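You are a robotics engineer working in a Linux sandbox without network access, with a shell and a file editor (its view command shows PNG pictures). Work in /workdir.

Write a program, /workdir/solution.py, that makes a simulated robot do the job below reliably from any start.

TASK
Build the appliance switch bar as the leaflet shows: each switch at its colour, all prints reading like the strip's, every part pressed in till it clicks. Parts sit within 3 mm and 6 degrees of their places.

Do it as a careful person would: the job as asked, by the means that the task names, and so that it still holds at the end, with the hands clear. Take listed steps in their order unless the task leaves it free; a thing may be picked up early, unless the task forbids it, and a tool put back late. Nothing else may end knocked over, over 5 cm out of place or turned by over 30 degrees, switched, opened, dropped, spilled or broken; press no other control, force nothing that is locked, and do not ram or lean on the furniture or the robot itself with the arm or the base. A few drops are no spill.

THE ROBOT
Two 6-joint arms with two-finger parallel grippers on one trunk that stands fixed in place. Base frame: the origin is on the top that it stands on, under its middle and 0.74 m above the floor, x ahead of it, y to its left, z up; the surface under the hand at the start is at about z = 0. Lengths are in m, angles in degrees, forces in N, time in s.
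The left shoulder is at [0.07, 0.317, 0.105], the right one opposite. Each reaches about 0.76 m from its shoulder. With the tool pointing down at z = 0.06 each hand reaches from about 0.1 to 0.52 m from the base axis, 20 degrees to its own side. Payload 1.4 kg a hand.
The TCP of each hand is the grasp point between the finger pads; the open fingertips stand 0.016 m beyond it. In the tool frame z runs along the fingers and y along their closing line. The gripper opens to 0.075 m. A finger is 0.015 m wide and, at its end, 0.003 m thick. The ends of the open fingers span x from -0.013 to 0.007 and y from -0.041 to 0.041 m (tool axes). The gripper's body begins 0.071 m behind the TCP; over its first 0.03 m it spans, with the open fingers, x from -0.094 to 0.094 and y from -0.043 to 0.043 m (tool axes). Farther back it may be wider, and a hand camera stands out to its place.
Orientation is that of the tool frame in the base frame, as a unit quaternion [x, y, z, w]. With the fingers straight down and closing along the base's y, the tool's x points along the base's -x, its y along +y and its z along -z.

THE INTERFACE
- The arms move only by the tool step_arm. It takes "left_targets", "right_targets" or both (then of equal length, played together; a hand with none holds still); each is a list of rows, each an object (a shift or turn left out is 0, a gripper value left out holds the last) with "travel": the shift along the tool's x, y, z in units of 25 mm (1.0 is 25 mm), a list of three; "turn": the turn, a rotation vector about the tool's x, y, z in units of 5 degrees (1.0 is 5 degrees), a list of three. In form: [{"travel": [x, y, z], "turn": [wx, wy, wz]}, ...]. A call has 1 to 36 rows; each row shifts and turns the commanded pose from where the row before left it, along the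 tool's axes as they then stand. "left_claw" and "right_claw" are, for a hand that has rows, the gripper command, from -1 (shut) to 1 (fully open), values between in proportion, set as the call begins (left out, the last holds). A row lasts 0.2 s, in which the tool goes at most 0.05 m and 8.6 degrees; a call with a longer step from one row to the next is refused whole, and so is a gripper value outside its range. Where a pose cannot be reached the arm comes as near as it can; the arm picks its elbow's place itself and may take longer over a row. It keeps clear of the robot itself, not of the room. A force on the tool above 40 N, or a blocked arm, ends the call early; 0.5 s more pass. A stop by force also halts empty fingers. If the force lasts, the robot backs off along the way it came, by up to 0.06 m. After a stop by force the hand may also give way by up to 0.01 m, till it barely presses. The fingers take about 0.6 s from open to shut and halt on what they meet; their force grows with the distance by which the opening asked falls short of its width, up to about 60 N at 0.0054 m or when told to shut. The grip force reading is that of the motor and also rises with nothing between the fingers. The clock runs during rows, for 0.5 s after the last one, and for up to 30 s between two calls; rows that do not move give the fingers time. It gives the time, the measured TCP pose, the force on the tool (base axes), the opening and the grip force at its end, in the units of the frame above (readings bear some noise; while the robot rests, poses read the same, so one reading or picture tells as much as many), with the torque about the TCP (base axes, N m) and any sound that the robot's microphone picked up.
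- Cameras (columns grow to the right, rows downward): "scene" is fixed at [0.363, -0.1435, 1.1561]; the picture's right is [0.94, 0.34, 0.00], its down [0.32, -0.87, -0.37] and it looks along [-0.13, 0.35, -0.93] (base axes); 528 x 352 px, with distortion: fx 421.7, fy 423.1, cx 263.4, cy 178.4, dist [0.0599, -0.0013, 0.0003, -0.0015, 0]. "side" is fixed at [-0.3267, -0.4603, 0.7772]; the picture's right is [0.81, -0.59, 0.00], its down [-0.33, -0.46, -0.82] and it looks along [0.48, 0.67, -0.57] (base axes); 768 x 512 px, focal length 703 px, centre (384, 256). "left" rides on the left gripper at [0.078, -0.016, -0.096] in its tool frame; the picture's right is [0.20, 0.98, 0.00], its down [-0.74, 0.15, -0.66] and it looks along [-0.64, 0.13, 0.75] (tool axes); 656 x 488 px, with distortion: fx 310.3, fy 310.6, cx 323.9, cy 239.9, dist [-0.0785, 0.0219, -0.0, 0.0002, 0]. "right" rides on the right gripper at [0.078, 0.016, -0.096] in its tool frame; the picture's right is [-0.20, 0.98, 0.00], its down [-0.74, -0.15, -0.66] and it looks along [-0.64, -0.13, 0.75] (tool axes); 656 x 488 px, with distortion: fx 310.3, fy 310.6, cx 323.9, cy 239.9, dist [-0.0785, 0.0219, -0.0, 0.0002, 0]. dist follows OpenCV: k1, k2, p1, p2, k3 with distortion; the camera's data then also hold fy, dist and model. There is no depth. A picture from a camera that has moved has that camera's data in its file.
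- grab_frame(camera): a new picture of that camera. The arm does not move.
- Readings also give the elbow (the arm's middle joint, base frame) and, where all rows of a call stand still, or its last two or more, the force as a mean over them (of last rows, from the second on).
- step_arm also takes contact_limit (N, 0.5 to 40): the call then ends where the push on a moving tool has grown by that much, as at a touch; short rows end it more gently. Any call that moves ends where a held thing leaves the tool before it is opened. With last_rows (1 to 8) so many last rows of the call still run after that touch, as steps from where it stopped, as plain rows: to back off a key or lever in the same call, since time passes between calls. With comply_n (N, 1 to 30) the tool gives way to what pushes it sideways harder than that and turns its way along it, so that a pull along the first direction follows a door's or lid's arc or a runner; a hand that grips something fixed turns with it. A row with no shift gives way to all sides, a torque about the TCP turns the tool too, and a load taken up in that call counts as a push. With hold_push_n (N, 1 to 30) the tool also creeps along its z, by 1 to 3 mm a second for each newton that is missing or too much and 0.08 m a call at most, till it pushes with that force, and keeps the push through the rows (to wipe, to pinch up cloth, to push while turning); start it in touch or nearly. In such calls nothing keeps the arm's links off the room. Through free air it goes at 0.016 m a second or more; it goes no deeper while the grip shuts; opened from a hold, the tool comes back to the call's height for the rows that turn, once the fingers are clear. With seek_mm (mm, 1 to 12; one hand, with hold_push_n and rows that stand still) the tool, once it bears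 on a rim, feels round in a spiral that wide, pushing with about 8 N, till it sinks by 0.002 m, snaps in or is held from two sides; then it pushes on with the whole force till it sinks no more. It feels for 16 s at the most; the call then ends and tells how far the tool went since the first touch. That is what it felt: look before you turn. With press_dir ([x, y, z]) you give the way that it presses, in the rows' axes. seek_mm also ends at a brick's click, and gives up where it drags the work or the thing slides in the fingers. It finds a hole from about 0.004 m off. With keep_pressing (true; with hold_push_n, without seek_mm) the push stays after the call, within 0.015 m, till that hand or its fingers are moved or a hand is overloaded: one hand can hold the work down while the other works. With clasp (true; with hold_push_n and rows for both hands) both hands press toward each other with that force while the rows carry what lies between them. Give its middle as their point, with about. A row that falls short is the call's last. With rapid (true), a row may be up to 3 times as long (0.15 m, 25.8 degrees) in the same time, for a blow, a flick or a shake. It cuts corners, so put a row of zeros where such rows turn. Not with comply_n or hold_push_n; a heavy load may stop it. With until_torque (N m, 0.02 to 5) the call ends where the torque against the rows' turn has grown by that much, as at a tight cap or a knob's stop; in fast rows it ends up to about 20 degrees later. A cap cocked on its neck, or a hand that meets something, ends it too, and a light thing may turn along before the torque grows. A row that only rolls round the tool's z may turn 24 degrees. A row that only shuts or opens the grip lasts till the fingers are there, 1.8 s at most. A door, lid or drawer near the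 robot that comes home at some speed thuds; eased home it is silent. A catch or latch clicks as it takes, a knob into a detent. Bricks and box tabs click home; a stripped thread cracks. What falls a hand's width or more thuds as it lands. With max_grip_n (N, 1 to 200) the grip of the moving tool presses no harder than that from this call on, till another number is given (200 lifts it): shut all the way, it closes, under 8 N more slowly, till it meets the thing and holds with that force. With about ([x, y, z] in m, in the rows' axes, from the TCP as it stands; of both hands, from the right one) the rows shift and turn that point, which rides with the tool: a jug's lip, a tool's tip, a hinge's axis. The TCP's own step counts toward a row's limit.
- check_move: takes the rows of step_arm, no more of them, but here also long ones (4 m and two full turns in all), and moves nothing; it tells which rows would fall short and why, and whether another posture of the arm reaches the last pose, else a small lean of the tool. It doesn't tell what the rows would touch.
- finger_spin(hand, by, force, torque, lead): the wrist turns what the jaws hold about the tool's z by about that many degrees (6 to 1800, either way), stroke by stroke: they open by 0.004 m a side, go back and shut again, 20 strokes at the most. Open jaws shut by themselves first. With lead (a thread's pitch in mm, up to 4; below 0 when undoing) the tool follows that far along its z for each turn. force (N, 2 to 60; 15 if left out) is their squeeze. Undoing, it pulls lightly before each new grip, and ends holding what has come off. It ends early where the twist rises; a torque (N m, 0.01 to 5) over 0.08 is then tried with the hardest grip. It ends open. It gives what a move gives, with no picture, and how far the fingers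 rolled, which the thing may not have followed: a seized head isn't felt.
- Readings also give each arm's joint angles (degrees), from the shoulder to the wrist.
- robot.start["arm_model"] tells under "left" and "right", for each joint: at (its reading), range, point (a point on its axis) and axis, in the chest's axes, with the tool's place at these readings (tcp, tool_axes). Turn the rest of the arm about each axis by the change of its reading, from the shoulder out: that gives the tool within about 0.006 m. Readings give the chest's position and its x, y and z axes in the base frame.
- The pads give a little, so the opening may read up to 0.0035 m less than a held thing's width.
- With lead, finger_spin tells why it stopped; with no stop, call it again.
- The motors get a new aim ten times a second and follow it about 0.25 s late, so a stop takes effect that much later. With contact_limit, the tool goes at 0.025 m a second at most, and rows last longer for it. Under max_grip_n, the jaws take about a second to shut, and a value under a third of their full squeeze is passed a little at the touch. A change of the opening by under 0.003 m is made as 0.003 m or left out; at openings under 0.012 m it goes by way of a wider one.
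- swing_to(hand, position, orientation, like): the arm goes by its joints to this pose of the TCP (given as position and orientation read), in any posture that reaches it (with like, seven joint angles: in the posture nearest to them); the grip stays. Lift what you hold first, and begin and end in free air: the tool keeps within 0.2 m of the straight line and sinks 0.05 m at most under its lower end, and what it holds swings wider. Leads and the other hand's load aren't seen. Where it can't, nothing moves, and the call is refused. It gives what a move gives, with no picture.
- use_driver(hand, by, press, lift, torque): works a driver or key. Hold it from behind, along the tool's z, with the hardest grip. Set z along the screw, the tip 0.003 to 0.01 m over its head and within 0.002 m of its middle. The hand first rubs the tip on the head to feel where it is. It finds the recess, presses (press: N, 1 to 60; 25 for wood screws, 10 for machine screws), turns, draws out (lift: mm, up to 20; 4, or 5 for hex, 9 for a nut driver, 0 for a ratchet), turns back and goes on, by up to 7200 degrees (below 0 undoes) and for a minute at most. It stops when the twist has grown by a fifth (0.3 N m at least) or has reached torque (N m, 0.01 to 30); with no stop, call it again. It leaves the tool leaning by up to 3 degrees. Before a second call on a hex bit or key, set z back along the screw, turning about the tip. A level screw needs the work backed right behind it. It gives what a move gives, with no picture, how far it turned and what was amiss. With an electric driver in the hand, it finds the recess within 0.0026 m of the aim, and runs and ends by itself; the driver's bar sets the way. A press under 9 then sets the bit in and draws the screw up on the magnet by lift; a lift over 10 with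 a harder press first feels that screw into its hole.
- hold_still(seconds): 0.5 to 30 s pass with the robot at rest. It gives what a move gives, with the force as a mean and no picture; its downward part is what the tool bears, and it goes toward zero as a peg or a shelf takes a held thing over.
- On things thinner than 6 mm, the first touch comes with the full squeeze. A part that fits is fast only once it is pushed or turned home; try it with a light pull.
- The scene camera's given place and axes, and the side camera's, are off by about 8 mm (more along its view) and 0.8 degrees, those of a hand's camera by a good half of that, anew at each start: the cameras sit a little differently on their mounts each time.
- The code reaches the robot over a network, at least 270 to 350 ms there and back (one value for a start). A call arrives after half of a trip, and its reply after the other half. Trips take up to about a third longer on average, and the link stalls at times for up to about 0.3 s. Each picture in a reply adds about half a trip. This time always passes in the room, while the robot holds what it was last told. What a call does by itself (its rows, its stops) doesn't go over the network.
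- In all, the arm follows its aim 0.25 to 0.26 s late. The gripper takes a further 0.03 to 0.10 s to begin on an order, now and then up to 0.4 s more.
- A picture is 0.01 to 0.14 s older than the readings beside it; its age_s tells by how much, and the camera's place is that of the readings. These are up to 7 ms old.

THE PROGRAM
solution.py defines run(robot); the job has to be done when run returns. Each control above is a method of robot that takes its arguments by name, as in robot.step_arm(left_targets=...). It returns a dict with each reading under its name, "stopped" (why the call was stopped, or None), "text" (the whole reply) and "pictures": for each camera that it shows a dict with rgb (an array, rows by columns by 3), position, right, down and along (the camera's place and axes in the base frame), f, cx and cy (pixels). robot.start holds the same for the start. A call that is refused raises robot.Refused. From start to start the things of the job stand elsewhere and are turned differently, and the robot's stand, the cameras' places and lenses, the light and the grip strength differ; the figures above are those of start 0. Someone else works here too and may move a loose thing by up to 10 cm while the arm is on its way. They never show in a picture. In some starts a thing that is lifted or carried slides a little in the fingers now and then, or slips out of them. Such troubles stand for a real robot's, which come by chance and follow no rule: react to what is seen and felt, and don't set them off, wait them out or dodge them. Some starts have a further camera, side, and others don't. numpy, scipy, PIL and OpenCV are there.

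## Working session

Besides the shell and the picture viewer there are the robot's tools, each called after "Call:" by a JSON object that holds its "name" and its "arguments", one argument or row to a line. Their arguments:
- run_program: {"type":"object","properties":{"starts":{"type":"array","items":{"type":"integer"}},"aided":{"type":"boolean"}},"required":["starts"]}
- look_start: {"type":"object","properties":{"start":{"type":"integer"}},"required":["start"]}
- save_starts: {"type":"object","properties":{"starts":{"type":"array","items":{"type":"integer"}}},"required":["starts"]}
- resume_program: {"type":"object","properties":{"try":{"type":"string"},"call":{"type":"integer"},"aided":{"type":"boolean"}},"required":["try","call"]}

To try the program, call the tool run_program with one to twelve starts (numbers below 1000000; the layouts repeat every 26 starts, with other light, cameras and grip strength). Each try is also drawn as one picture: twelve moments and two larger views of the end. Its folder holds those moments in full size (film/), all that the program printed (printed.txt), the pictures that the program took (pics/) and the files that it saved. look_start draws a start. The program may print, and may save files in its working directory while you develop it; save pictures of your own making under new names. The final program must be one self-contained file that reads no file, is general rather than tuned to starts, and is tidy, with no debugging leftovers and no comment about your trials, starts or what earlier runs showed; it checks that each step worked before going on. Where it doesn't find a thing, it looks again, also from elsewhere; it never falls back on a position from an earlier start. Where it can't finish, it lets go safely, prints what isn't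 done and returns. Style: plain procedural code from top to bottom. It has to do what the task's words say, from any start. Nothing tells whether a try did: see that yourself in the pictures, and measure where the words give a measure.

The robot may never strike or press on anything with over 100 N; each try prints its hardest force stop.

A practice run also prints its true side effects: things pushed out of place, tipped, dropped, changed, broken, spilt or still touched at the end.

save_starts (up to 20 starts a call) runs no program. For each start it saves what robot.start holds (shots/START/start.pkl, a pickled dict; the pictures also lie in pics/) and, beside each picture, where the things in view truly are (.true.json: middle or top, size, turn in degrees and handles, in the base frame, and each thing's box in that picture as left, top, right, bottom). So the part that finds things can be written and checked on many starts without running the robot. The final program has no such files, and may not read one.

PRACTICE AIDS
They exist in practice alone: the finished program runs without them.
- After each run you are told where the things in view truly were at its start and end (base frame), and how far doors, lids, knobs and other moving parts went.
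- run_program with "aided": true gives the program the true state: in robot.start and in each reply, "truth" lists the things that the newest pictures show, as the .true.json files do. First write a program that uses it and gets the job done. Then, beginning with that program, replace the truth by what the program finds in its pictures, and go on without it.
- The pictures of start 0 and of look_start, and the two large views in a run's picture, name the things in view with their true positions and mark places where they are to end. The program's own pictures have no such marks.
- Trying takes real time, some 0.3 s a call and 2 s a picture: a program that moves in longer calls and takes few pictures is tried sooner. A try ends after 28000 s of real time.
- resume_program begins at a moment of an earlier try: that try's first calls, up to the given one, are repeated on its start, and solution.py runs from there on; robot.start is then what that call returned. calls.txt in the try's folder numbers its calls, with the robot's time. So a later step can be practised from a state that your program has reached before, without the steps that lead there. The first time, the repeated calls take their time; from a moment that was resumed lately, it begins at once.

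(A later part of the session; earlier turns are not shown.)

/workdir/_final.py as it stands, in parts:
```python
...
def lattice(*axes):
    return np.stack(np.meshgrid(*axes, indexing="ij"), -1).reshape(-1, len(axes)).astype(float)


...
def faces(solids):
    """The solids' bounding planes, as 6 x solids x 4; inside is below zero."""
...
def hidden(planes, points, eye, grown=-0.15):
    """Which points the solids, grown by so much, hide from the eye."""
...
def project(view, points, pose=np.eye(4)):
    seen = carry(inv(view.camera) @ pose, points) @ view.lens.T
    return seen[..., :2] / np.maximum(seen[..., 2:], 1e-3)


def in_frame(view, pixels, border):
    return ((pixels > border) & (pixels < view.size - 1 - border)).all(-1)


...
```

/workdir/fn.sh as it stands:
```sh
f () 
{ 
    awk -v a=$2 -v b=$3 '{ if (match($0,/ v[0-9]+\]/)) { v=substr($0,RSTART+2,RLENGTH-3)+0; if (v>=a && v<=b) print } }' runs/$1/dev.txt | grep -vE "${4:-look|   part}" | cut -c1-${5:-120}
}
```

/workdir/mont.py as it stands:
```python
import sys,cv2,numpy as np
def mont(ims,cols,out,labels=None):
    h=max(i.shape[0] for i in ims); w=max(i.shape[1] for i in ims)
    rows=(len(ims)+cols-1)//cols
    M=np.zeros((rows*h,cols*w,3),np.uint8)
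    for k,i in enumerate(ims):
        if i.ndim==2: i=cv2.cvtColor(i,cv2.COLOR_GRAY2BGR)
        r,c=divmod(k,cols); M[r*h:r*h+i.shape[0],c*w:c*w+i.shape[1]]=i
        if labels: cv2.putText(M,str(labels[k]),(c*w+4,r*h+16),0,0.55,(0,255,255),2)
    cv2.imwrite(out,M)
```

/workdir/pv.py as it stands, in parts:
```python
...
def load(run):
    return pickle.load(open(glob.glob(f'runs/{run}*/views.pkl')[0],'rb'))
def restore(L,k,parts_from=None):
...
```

```bash
cd /workdir; python sm.py 049; cat runs/049*/printed.txt | head; grep -h "FITTED grommet" runs/049_start139/dev.txt
```

```text
049_start128 .lost@18 .GRO .GRO .GRI ...GRE ...YEL ..b RED nograsp@65 ..shove@69 ....BLU .FUS ...FUS ..FUS ....FUS .PLA  real time 740 cpu 61 mem 260 
049_start129 .GRO .recons .GRO .GRI ...b GRE ...BLU ...RED ...YEL ...FUS ..FUS ..FUS ....FUS .PLA  real time 751 cpu 55 mem 231 
049_start130 .GRO ..lost@24 recons ..GRO .GRI ...b GRE ..BLU .!no clear way for arm@57 ...RED .!no clear way for arm@68 .lost@69 .......YEL ..FUS ..FUS ..FUS ....FUS .PLA  real time 759 cpu 60 mem 240 
049_start131 .GRO .GRO .GRI ..GRE .........RED ......BLU .!fingers did not get ro@78 ...!slip@84 ....YEL ..FUS ..FUS ..FUS ..FUS .PLA  real time 809 cpu 73 mem 221 
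049_start132 .GRO .GRO .GRI .recons ..GRE ...!place is taken@55 .BLU ...YEL .....b RED ...FUS .!no clear way for arm@95 ..FUS ...FUS .!fingers did not get ro@116 .!no clear way for arm@116 .!arm fell short@117 shove@117 ...FUS .PLA  real time 812 cpu 85 mem 276 
049_start133 .GRO .GRO .GRI ...b GRE ..RED ..BLU ......YEL ..FUS ..FUS ..FUS ..FUS .PLA  real time 690 cpu 52 mem 223 
049_start134 .!no clear way for arm@9 .GRO .GRO .GRI ...BLU ...YEL ..RED ......GRE ..FUS ...FUS ..FUS ...FUS .PLA  real time 668 cpu 51 mem 254 
049_start135 .GRO? press@23 ..GRO .GRI .!no clear way for arm@37 .!slip@39 ...YEL ...BLU .!no clear way for arm@62 ...GRE ..nograsp@76 .!no clear way for arm@76 ...!no clear way for arm@84 .!no clear way for arm@84 shove@84 !no clear way for arm@84 shove@84 !no clear way for arm@84 shove@84 !no clear way for arm@84 nograsp@86 shove@86 !no clear way for arm@86 shove@86 !arm fell short@86 shovex2@86 !fingers did not get be@88 shove@88 ...RED .!no clear way for arm@98 ..FUS ...FUS ..FUS .!no clear way for arm@124 ....FUS .!slip@137 ..PLA  real time 931 cpu 114 mem 265 
049_start136 .GRO .GRO .GRI ....GRE ..b BLU ....b RED .......YEL ..FUS ..FUS ..FUS ...FUS .PLA  real time 751 cpu 64 mem 254 
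049_start137 .GRO .GRO .GRI ...BLU ...GRE ...RED ..YEL ...FUS ..FUS ....FUS ....FUS .PLA  real time 691 cpu 53 mem 225 
049_start138 .GRO .GRO? press@30 .GRI ...BLU ...YEL ..RED .....GRE ...FUS ..FUS ..FUS ..FUS .PLA  real time 740 cpu 56 mem 232 
049_start139 .GRO .GRO .GRI ..BLU .lost@33 ...RED ....GRE ......YEL ...FUS ..FUS ..FUS ..FUS .PLA  real time 687 cpu 57 mem 248 
[61 106s v16]   FITTED grommet 1 of 1
[85 150s v21]   FITTED grommet 2 of 2
```

View /workdir/runs/049_start139/film.png

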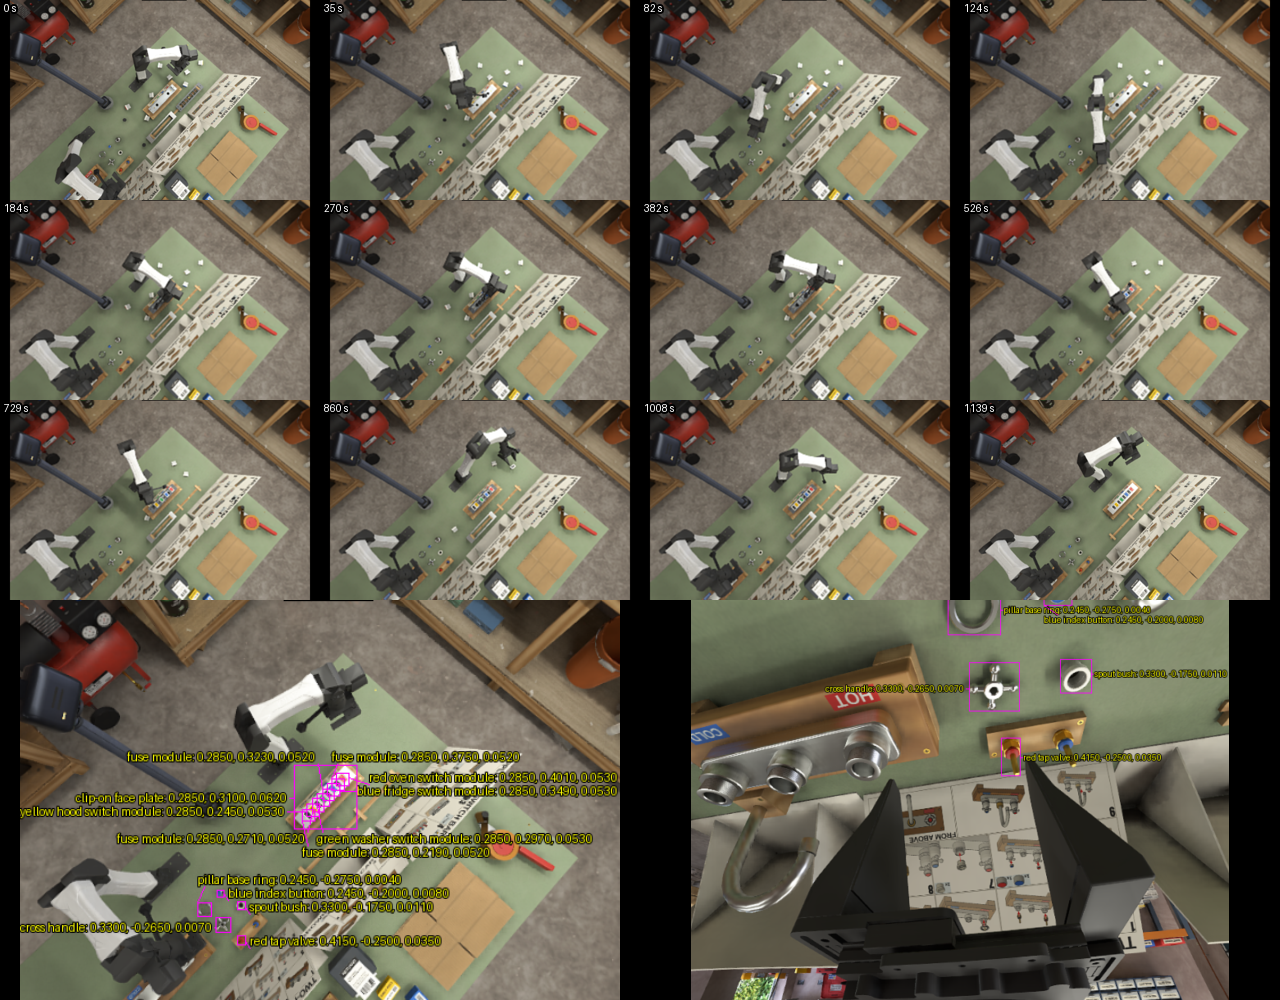

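```bash
cd /workdir; for s in 128 129 130 132 133 136; do echo "== $s"; grep -vE "look|   part" runs/049_start$s/dev.txt | grep -B7 -A8 BLOCKED | cut -c1-130; done | head -150
```

```text
== 128
[287 584s v61]   hold 0.83 0.85 n 192 w 36.9 [-0.1 -0.1  0.2 -0.2 -0.1  0.1]
[287 584s v61]   line [0.6, -0.5, 0.0, -0.4, -0.2, -0.1] True
[289 586s v62]   hold 0.84 0.84 n 192 w 36.9 [-0.1 -0.   0.1 -0.1 -0.1  0. ]
[289 586s v62]   line [-1.0, -0.4, 0.5, -0.4, 0.2, -0.1] True
[291 588s v63]   hold 0.84 0.84 n 192 w 36.9 [-0.1 -0.   0.1 -0.1  0.   0. ]
[291 588s v63]   line [0.1, -0.1, 0.3, -0.4, -0.3, 0.1] True
[292 591s v63]    enter 12.2 reached 19.6 [-0.5  0.4] [1.1, -1.7, 6.2]
[292 591s v63]    BLOCKED
[294 593s v64]   hold 0.84 0.82 n 192 w 36.9 [-0.1 -0.   0.1 -0.1 -0.  -0. ]
[294 593s v64]   line [0.2, 1.4, -0.0, -0.1, -0.3, 0.1] True
[296 595s v65]   hold 0.85 0.84 n 192 w 36.9 [-0.1 -0.   0.1 -0.  -0.   0. ]
[296 595s v65]   line [0.4, -0.5, 0.1, -0.6, -0.4, -0.2] True
[297 598s v65]    enter 12.2 reached 12.3 [0.6 0.6] [0.1, -0.2, -0.5]
[298 601s v65]    enter -1 reached 1.7 [0.8 0.5] [0.5, 1.1, 0.8]
[299 603s v65]    push 5 f 5.2 moved [0.9 0.1 1. ]
[300 605s v65]    push 10 f 9.0 moved [ 0.6 -0.1  0.1]
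== 129
[187 353s v44]   hold 0.90 0.90 n 186 w 36.8 [ 1.  -0.1 -0.1  0.3  0.4 -0.6]
[187 353s v44] PLACE green [13.   0.  56.7] [0. 0. 1.] True 1000
[191 364s v45]   hold 0.85 0.86 n 186 w 36.8 [ 0.1  0.1 -0.   0.2  0.  -0. ]
[191 364s v45]   line [0.8, -0.4, 20.0, 0.2, -0.1, -0.1] True
[196 371s v46]   hold 0.88 0.88 n 186 w 36.8 [-0. -0.  0. -0. -0.  0.]
[196 371s v46]   line [-0.2, 0.4, 0.7, 0.6, 0.0, -0.2] True
[197 374s v46]    enter 12.2 reached 21.2 [0.1 1.8] [0.2, -1.9, 7.1]
[197 374s v46]    BLOCKED
[199 376s v47]   hold 0.89 0.89 n 185 w 36.8 [ 0.   0.  -0.   0.1 -0.   0. ]
[199 376s v47]   line [-0.0, 1.0, 2.9, 1.2, -0.2, -0.2] True
[204 383s v48]   hold 0.88 0.88 n 185 w 36.8 [-0. -0.  0. -0. -0.  0.]
[204 383s v48]   line [-0.1, 0.6, 0.1, 0.4, -0.0, -0.2] True
[205 386s v48]    enter 12.2 reached 14.2 [ 1.2 -0.1] [-0.6, -0.2, 0.1]
[206 388s v48]    enter -1 reached 1.5 [ 0.4 -0.1] [0.2, 0.4, 2.9]
[207 390s v48]    push 5 f 5.9 moved [ 0.9 -0.9  1.1]
[208 392s v48]    push 10 f 10.5 moved [ 0.6 -0.8  0.5]
== 130
[205 414s v46]   hold 0.80 0.80 n 192 w 36.9 [ 0.   0.1  0.1  0.1  0.  -0. ]
[205 414s v46]   line [-0.6, -1.0, 20.0, -0.1, 0.1, -0.1] True
[207 417s v47]   hold 0.83 0.84 n 192 w 36.9 [ 0.  -0.  -0.   0.  -0.1  0. ]
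[207 417s v47]   line [-0.7, -0.2, 0.3, -0.2, -0.1, 0.1] True
[209 419s v48]   hold 0.83 0.80 n 192 w 36.9 [-0.  0. -0. -0. -0. -0.]
[209 419s v48]   line [-0.1, -0.1, 0.4, -0.2, -0.3, -0.1] True
[210 422s v48]    enter 12.2 reached 19.7 [-0.   0.6] [1.7, 0.9, 8.9]
[210 422s v48]    BLOCKED
[212 424s v49]   hold 0.82 0.81 n 192 w 36.9 [-0.   0.1 -0.1  0.1 -0.  -0.1]
[212 424s v49]   line [-0.2, 0.9, -0.1, 0.3, -0.4, -0.0] True
[214 426s v50]   hold 0.80 0.80 n 192 w 36.9 [-0. -0. -0.  0. -0. -0.]
[214 426s v50]   line [-0.1, 0.1, -0.1, 0.1, -0.4, -0.0] True
[215 429s v50]    enter 12.2 reached 11.1 [ 0.2 -0.4] [-0.6, 1.6, 0.4]
[216 431s v50]    enter -1 reached 0.6 [-0.1 -0.3] [-0.4, 2.3, 2.8]
[217 433s v50]    push 5 f 6.4 moved [-1.2  1.   1.4]
[218 435s v50]    push 10 f 9.5 moved [-0.7  1.   1. ]
== 132
[371 749s v80]   hold 0.93 0.93 n 189 w 36.9 [ 0.1  0.  -0.4  0.  -0.2 -0.4]
[371 749s v80] PLACE red [-91.    0.   56.7] [0. 0. 1.] True 1000
[374 755s v81]   hold 0.91 0.93 n 189 w 36.9 [ 0.1  0.   0.1 -0.1 -0.2  0. ]
[374 755s v81]   line [2.4, 0.1, 17.5, -0.4, -0.4, 0.2] True
[378 761s v82]   hold 0.90 0.91 n 189 w 36.9 [ 0.  -0.   0.  -0.1 -0.1  0.1]
[378 761s v82]   line [0.3, -0.2, 0.1, -0.1, -0.1, 0.2] True
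[379 764s v82]    enter 12.2 reached 21.1 [ 1.1 -2.2] [0.3, 1.7, 7.5]
[379 764s v82]    BLOCKED
[381 766s v83]   hold 0.90 0.90 n 189 w 36.9 [ 0.  0.  0.  0. -0.  0.]
[381 766s v83]   line [1.0, -2.0, 0.8, 0.2, 0.1, 0.1] True
[383 768s v84]   hold 0.90 0.90 n 189 w 36.9 [0. 0. 0. 0. 0. 0.]
[383 768s v84]   line [0.9, -1.8, 0.5, 0.2, 0.1, 0.1] True
[385 770s v85]   hold 0.89 0.89 n 189 w 36.9 [-0.  -0.  -0.  -0.1 -0.  -0. ]
[385 770s v85]   line [-0.4, -0.4, -0.4, 0.3, 0.3, 0.0] True
[386 773s v85]    enter 12.2 reached 12.9 [-0.2  0.5] [1.4, 0.1, -0.4]
[387 775s v85]    enter -1 reached 1.2 [-0.7 -0. ] [-1.2, -0.8, 1.5]
== 133
[173 338s v40]   hold 0.88 0.88 n 188 w 36.8 [ 0.9  0.  -0.   0.2 -0.4 -0.2]
[173 338s v40] PLACE green [13.   0.  56.7] [0. 0. 1.] True 1000
[176 343s v41]   hold 0.84 0.83 n 188 w 36.8 [-0.1 -0.  -0.1 -0.1  0.1  0. ]
[176 343s v41]   line [-0.7, -0.2, 20.7, -0.3, 0.2, 0.1] True
[178 346s v42]   hold 0.77 0.77 n 188 w 36.8 [-0.  0.  0. -0. -0.  0.]
[178 346s v42]   line [0.2, 0.3, -0.5, -0.4, -0.1, -0.2] True
[179 349s v42]    enter 12.2 reached 19.9 [-0.3  0.4] [0.9, 0.8, 4.4]
[179 349s v42]    BLOCKED
[181 352s v43]   hold 0.79 0.79 n 188 w 36.8 [-0.  0. -0.  0. -0.  0.]
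[181 352s v43]   line [0.4, -0.3, -0.7, -0.3, 0.0, -0.1] True
[182 354s v43]    enter 12.2 reached 19.9 [0.1 0.9] [0.7, 1.8, 5.7]
[182 354s v43]    BLOCKED
[184 357s v44]   hold 0.82 0.82 n 188 w 36.8 [ 0.   0.   0.   0.1  0.  -0. ]
[184 357s v44]   line [1.2, 0.7, 1.2, 0.1, 0.2, -0.2] True
[186 359s v45]   hold 0.78 0.78 n 188 w 36.8 [-0.  -0.  -0.  -0.1  0.  -0. ]
[186 359s v45]   line [1.2, -0.1, 1.1, -0.2, 0.2, 0.1] True
[188 361s v46]   hold 0.76 0.75 n 187 w 36.8 [-0.  0. -0. -0. -0.  0.]
[188 361s v46]   line [-1.3, -0.1, 0.6, -0.2, 0.8, 0.1] True
[190 363s v47]   hold 0.79 0.80 n 187 w 36.8 [-0.   0.  -0.  -0.1 -0.   0. ]
[190 363s v47]   line [-0.4, -0.4, -0.4, -0.6, 0.5, -0.1] True
== 136
[223 462s v47]   hold 0.89 0.90 n 192 w 36.9 [ 0.1 -0.2 -0.7 -0.   0.4  0.1]
[223 462s v47] PLACE blue [-39.    0.   56.7] [0. 0. 1.] True 1000
[227 473s v48]   hold 0.88 0.88 n 191 w 36.9 [ 0.   0.1 -0.   0.4  0.1  0. ]
[227 473s v48]   line [-0.0, 0.2, 19.9, 0.6, -0.2, 0.4] True
[230 478s v49]   hold 0.87 0.87 n 191 w 36.9 [-0.  -0.   0.1  0.1  0.   0.1]
[230 478s v49]   line [-0.2, -0.6, -0.0, -0.1, -0.2, 0.3] True
[231 481s v49]    enter 12.2 reached 17.6 [0.1 0.3] [0.7, 0.1, 1.6]
[231 481s v49]    BLOCKED
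[233 483s v50]   hold 0.88 0.89 n 191 w 36.9 [-0.   0.   0.1  0.1  0.   0.1]
[233 483s v50]   line [0.8, 0.5, -0.4, 0.3, -0.1, 0.3] True
[235 485s v51]   hold 0.87 0.87 n 191 w 36.9 [ 0.  -0.  -0.   0.  -0.1  0. ]
[235 485s v51]   line [-0.1, -0.5, -0.1, 0.1, 0.1, 0.1] True
[236 488s v51]    enter 12.2 reached 12.5 [0.7 0.1] [-0.6, 0.5, -0.4]
[237 490s v51]    enter -1 reached 1.5 [0.7 0.5] [-0.1, -1.5, 1.8]
[238 492s v51]    push 5 f 6.5 moved [ 0.8 -0.4  1.5]
[239 494s v51]    push 10 f 9.0 moved [ 0.5 -0.2  1.1]
--
[290 606s v62]   hold 0.86 0.87 n 192 w 36.9 [ 0.  -0.   0.  -0.1 -0.1  0. ]
[290 606s v62]   line [-0.0, -1.4, -0.4, -0.7, -0.3, -0.1] True
[292 608s v63]   hold 0.87 0.86 n 192 w 36.9 [-0.  -0.  -0.  -0.1 -0.1  0. ]
[292 608s v63]   line [-0.7, 0.3, -0.6, -0.5, -0.2, -0.1] True
[294 610s v64]   hold 0.85 0.85 n 192 w 36.9 [-0.  -0.  -0.  -0.1  0.   0.1]
[294 610s v64]   line [0.2, 0.5, -0.4, -0.5, -0.5, -0.0] True
[295 613s v64]    enter 12.2 reached 17.7 [-0.6  0.1] [0.3, 0.7, 1.3]
[295 613s v64]    BLOCKED
[297 615s v65]   hold 0.86 0.86 n 192 w 36.9 [ 0.  0.  0.  0. -0.  0.]
[297 615s v65]   line [-0.5, 1.0, 0.6, 0.0, -0.4, 0.1] True
[299 617s v66]   hold 0.90 0.91 n 192 w 36.9 [ 0.  -0.   0.  -0.1 -0.   0.1]
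[299 617s v66]   line [0.7, -0.9, 0.9, -0.4, -0.7, 0.2] True
[301 619s v67]   hold 0.86 0.86 n 192 w 36.9 [-0.  0.  0. -0. -0.  0.]
[301 619s v67]   line [-0.2, 0.5, 0.8, -0.2, -0.5, 0.1] True
[302 622s v67]    enter 12.2 reached 11.1 [0.5 0.2] [1.1, 1.0, 0.6]
[303 625s v67]    enter -1 reached 1.1 [0.5 0.3] [1.8, 1.4, 2.9]
```

```bash
cd /workdir; . ./fn.sh; f 049_start135 74 92 "look|   part|hold|grip|down" 170
```

```text
[368 735s v74] PLACE module [-340.   -60.    12.3] [1.  0.  0.1] False 0
[374 752s v75] PICK module at [-337.7  -60.2   12.3] left cost 0 from [ 0.7 -0.   0.7] x [-0.7  0.   0.7]
[377 760s v76]   refit True 0.86 fuse [ 0.9 -0.  -2.7  0.8 -0.3 -0.7]
[377 760s v76] NOGRASP module [ -65.4 -257.8   18.8] 0
[377 760s v76] PICK module at [ -65.4 -257.8   19. ] left cost 3 from [0.  1.  0.2] x [-0.  -0.2  1. ]
[380 764s v76]   REFUSED [-99. -28. 143.  59.  -2. -37.] goal [-100.  -30.  134.   71.   -2.  -37.]
[380 764s v76] TROUBLE no clear way for the arm
[382 769s v76] PICK module at [405.1 138.9  12.2] right cost 12 from [ 0.9  0.4 -0. ] x [-0.4  0.9  0. ]
[401 802s v81]   refit True 0.89 module [-1.1  0.5  2.  -2.9  0.4 -0.5]
[402 806s v81]   arrive [ 0.6  0.6 -0.1] dq [-0.2  0.2 -0.2  0.1 -0.2 -0.1] q [  6.  11. 115.  29.  14.  19.] gap [5.8] [-0.3, 0.0, -0.2]
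[405 810s v82] PLACE module [ 180.  -140.    12.3] [1.  0.  0.1] False 0
[411 826s v83] PICK module at [ 181.5 -140.3   12.4] left cost 0 from [ 0.7 -0.   0.7] x [-0.7  0.   0.7]
[417 842s v84]   refit True 0.96 fuse [-0.3  0.8 -1.  -0.  -0.2 -0.1]
[417 842s v84] PICK module at [ -65.4 -257.8   19. ] left cost 3 from [0.  0.9 0.4] x [-0.  -0.4  0.9]
[419 845s v84]   REFUSED [-111.  -39.  147.   58.  -12.  -48.] goal [-113.  -40.  138.   70.  -12.  -50.]
[419 845s v84] TROUBLE no clear way for the arm
[421 850s v84] PICK module at [ -65.4 -257.8   19. ] left cost 3 from [0.  0.8 0.6] x [-0.  -0.6  0.8]
[422 850s v84]   REFUSED [-128.  -45.  151.   60.  -26.  -63.] goal [-134.  -45.  141.   73.  -27.  -70.]
[422 850s v84] TROUBLE no clear way for the arm
[423 853s v84] SHOVE module [ -65.4 -257.8   19. ] left [48.7 -5.6  0. ]
[425 856s v84]   REFUSED [-73. -16. 136.  73.  13. -23.] goal [-73. -16. 136.  73.  13. -23.]
[425 856s v84] TROUBLE no clear way for the arm
[426 858s v84] SHOVE module [ -65.4 -257.8   19. ] left [48.4 -7.4  0. ]
[427 858s v84]   REFUSED [-128.  -32.  146.   66.    1.   61.] goal [-128.  -33.  140.   73.    1.   62.]
[427 858s v84] TROUBLE no clear way for the arm
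[428 861s v84] SHOVE module [ -65.4 -257.8   19. ] left [ 47.8 -11.    0. ]
[429 861s v84]   REFUSED [-72. -27. 140.  72.   9. -39.] goal [-72. -27. 140.  72.   9. -39.]
[429 861s v84] TROUBLE no clear way for the arm
[437 873s v86] NOGRASP module [ -64.5 -257.9   18. ] 0
[437 873s v86] SHOVE module [ -64.5 -257.9   18. ] left [48.4 -7.5  0. ]
[439 877s v86]   REFUSED [-60. -28. 143.  71.  18. -22.] goal [-60. -28. 143.  71.  18. -22.]
[439 877s v86] TROUBLE no clear way for the arm
[440 878s v86] SHOVE module [ -64.5 -257.9   18. ] left [36.5 32.7  0. ]
[442 878s v86]   REPLY step_arm None | ["left hand out of reach, approached as far as the arm can: row 27 (row 27: the arm can't take that pose from this posture; short b
[442 886s v86] TROUBLE the arm fell short
[443 887s v86] SHOVE module [ -64.5 -257.9   18. ] left [38.3 30.5  0. ]
[447 896s v87]   refit True 0.68 red [ 0.8 -0.3 -0.7  0.3 -1.2 -0.6]
[447 896s v87] SHOVE red [ -63.5 -258.2   17.6] left [49.  -1.1  0. ]
[450 904s v88]   refit True 0.73 red [ 0.2 -0.9 -0.  -0.4 -0.2 -0.5]
[454 911s v88]   REPLY step_arm None | ["left hand out of reach, approached as far as the arm can: row 1 (row 1: the arm would meet the robot's body; short by 0.006 m and
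[456 913s v88]   REPLY step_arm None | ["left hand out of reach, approached as far as the arm can: row 2 (row 2: the arm would meet the robot's body; short by 0.009 m and
[456 915s v88] TROUBLE the fingers did not get behind the part
[459 920s v88] SHOVE red [ -63.5 -258.4   16.8] left [48.8  4.4  0. ]
[462 924s v89]   refit True 0.76 red [ 0.3  0.5  0.2  0.1 -0.5  0.1]
[467 938s v90]   refit True 0.71 red [-2.7  0.2 -1.4  0.6 -3.2 -0.2]
[467 938s v90] PICK red at [ -23.7 -252.1   19. ] left cost 3 from [0.  0.7 0.7] x [-0.  -0.7  0.7]
[471 949s v91]   refit True 0.58 red [ -2.2   0.1  -0.5  -2.1   1.3 179.9]
[471 949s v91] PICK red at [ -24.3 -249.9   19.1] left cost 3 from [-0.  -0.7  0.7] x [-0.   0.7  0.7]
[474 953s v92]   refit True 0.57 red [ 0.  -0.1 -1.9 -0.3 -2.1 -0.2]
[475 958s v92]   arrive [ 0.4 -0.7 -0.6] dq [-0.2  0.3  0.  -0.2 -0.1 -0.2] q [-128.  -43.  154.   47.  -36.  -57.] gap [21.3] [0.5, -1.0, -0.9]
```

```bash
cd /workdir; ls v | head -80; ls start0/pics; ls pics | head
```

```text
a.png
a0.png
a1.png
b.png
b1.png
c.png
f_22_46.png
f_25_138.png
f_25_30.png
f_2_153.png
000_left.json
000_left.png
000_right.json
000_right.png
000_scene.json
000_scene.png
000_side.json
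000_side.png
```

```bash
cd /workdir; export OMP_NUM_THREADS=1; cat > y22.py <<'EOF'
# the logged looks that show the leaflets best, rectified
from pv import *
quads={'L':[(-480,345,275),(-48,345,275),(-48,202,0),(-480,202,0)],'M':[(-44,238,276),(387,238,276),(387,382,0),(-44,382,0)],'R':[(396,345,275),(830,345,275),(830,202,0),(396,202,0)]}
best={}
for d in sorted(glob.glob('runs/04[789]*/views.pkl')):
    L=pickle.load(open(d,'rb'))
    for k,e in enumerate(L):
        p=e['pic']; v=Record(camera=e['camera'],lens=np.array([(p['f'],0,p['cx']),(0,p['f'],p['cy']),(0,0,1)]),size=np.array([656,488]))
        q=np.array(quads['L'],float); g=lattice(np.linspace(0,1,9),np.linspace(0,1,6)); pts=q[0]+g[:,:1]*(q[1]-q[0])+g[:,1:]*(q[3]-q[0])
        ok=in_frame(v,project(v,pts),2)&~hidden(faces(e['screens']),pts,v.camera[:3,3])
        s=ok.sum()
        best[(d,k)]=s
top=sorted(best,key=best.get,reverse=True)[:4]; print([(t,best[t]) for t in top])
ims=[cv2.imdecode(pickle.load(open(d,'rb'))[k]['pic']['rgb'],1)[:,:,::-1] for d,k in top]
mont(ims,2,'v/a.png',list(range(4)))
EOF
python y22.py
```

```text
[(('runs/047_start113/views.pkl', 55), np.int64(46)), (('runs/048_start122/views.pkl', 121), np.int64(46)), (('runs/049_start128/views.pkl', 78), np.int64(46)), (('runs/048_start122/views.pkl', 120), np.int64(45))]
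```

View /workdir/v/a.png

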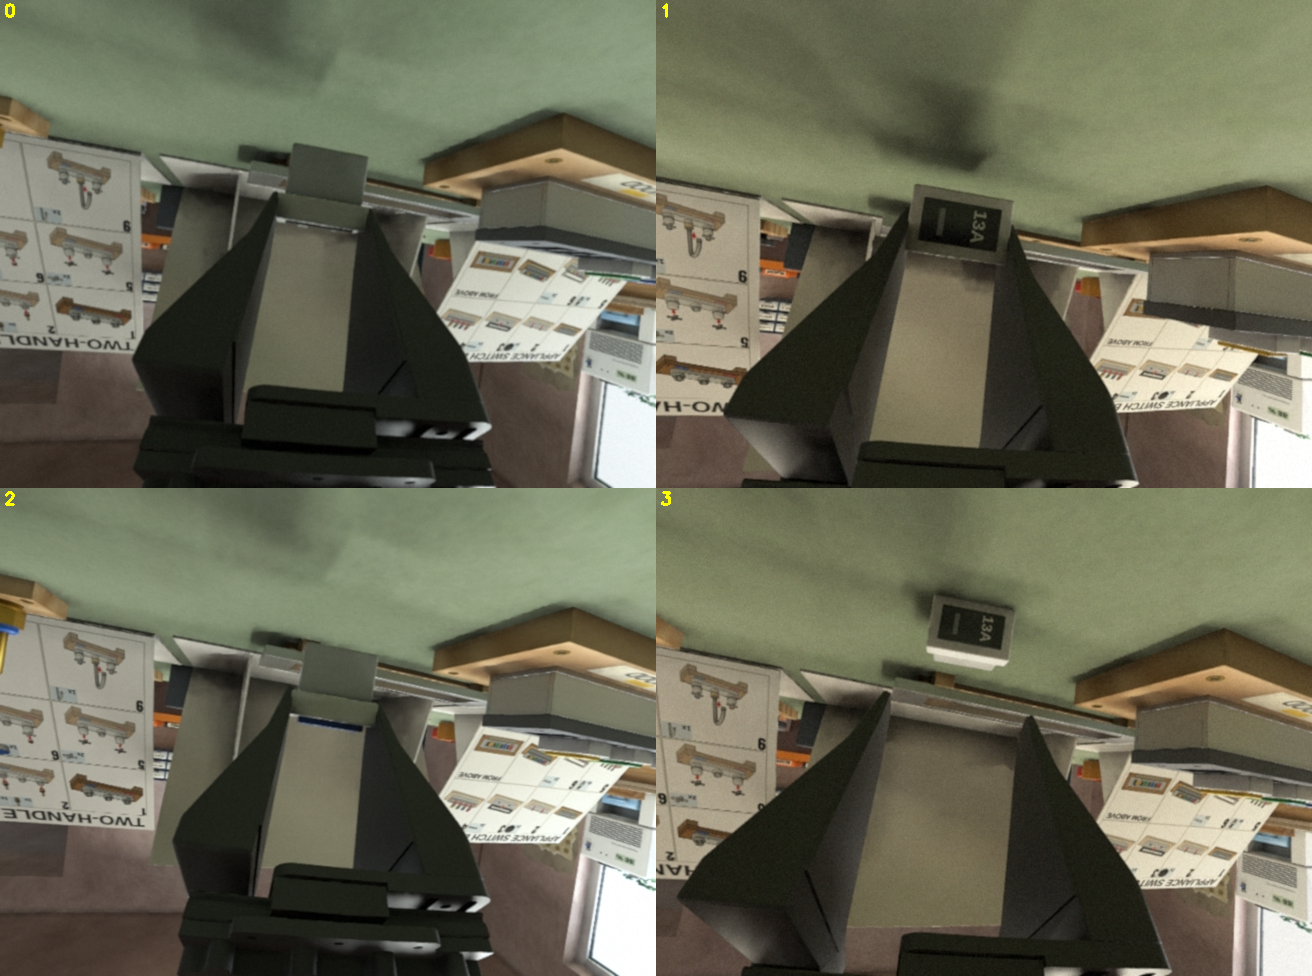

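```bash
cd /workdir; export OMP_NUM_THREADS=1; cat > y22.py <<'EOF'
from pv import *
q=np.array([(-480,352,275),(-48,352,275),(-48,202,0),(-480,202,0)],float)
g=lattice(np.linspace(0,1,9),np.linspace(0,1,6)); pts=q[0]+g[:,:1]*(q[1]-q[0])+g[:,1:]*(q[3]-q[0])
nrm=np.cross(q[1]-q[0],q[3]-q[0]); nrm/=norm(nrm); best={}
for d in sorted(glob.glob('runs/04[5789]*/views.pkl')):
    L=pickle.load(open(d,'rb'))
    for k,e in enumerate(L):
        p=e['pic']; v=Record(camera=e['camera'],lens=np.array([(p['f'],0,p['cx']),(0,p['f'],p['cy']),(0,0,1)]),size=np.array([656,488]))
        ok=in_frame(v,project(v,pts),2)&~hidden(faces(e['screens']),pts,v.camera[:3,3])
        r=pts-v.camera[:3,3]; w=np.abs(r@nrm)/norm(r,axis=1)**3
        best[(d,k)]=(np.sqrt(w)*ok).sum()
top=sorted(best,key=best.get,reverse=True)[:4]; print(top)
ims=[]
for d,k in top:
    v=restore(pickle.load(open(d,'rb')),k)
    G=lattice(np.linspace(-.05,1.05,480),np.linspace(-.05,1.05,660)); P=q[0]+G[:,1:]*(q[1]-q[0])+G[:,:1]*(q[3]-q[0])
    px=project(v,P).astype(np.float32).reshape(480,660,2)
    ims.append(np.clip(cv2.remap(v.rgb,px,None,cv2.INTER_CUBIC)[:,:,::-1],0,255).astype(np.uint8))
mont(ims,2,'v/a.png',list(range(4)))
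EOF
python y22.py
```

```text
[('runs/048_start123/views.pkl', 9), ('runs/048_start122/views.pkl', 57), ('runs/048_start119/views.pkl', 102), ('runs/047_start116/views.pkl', 159)]
```

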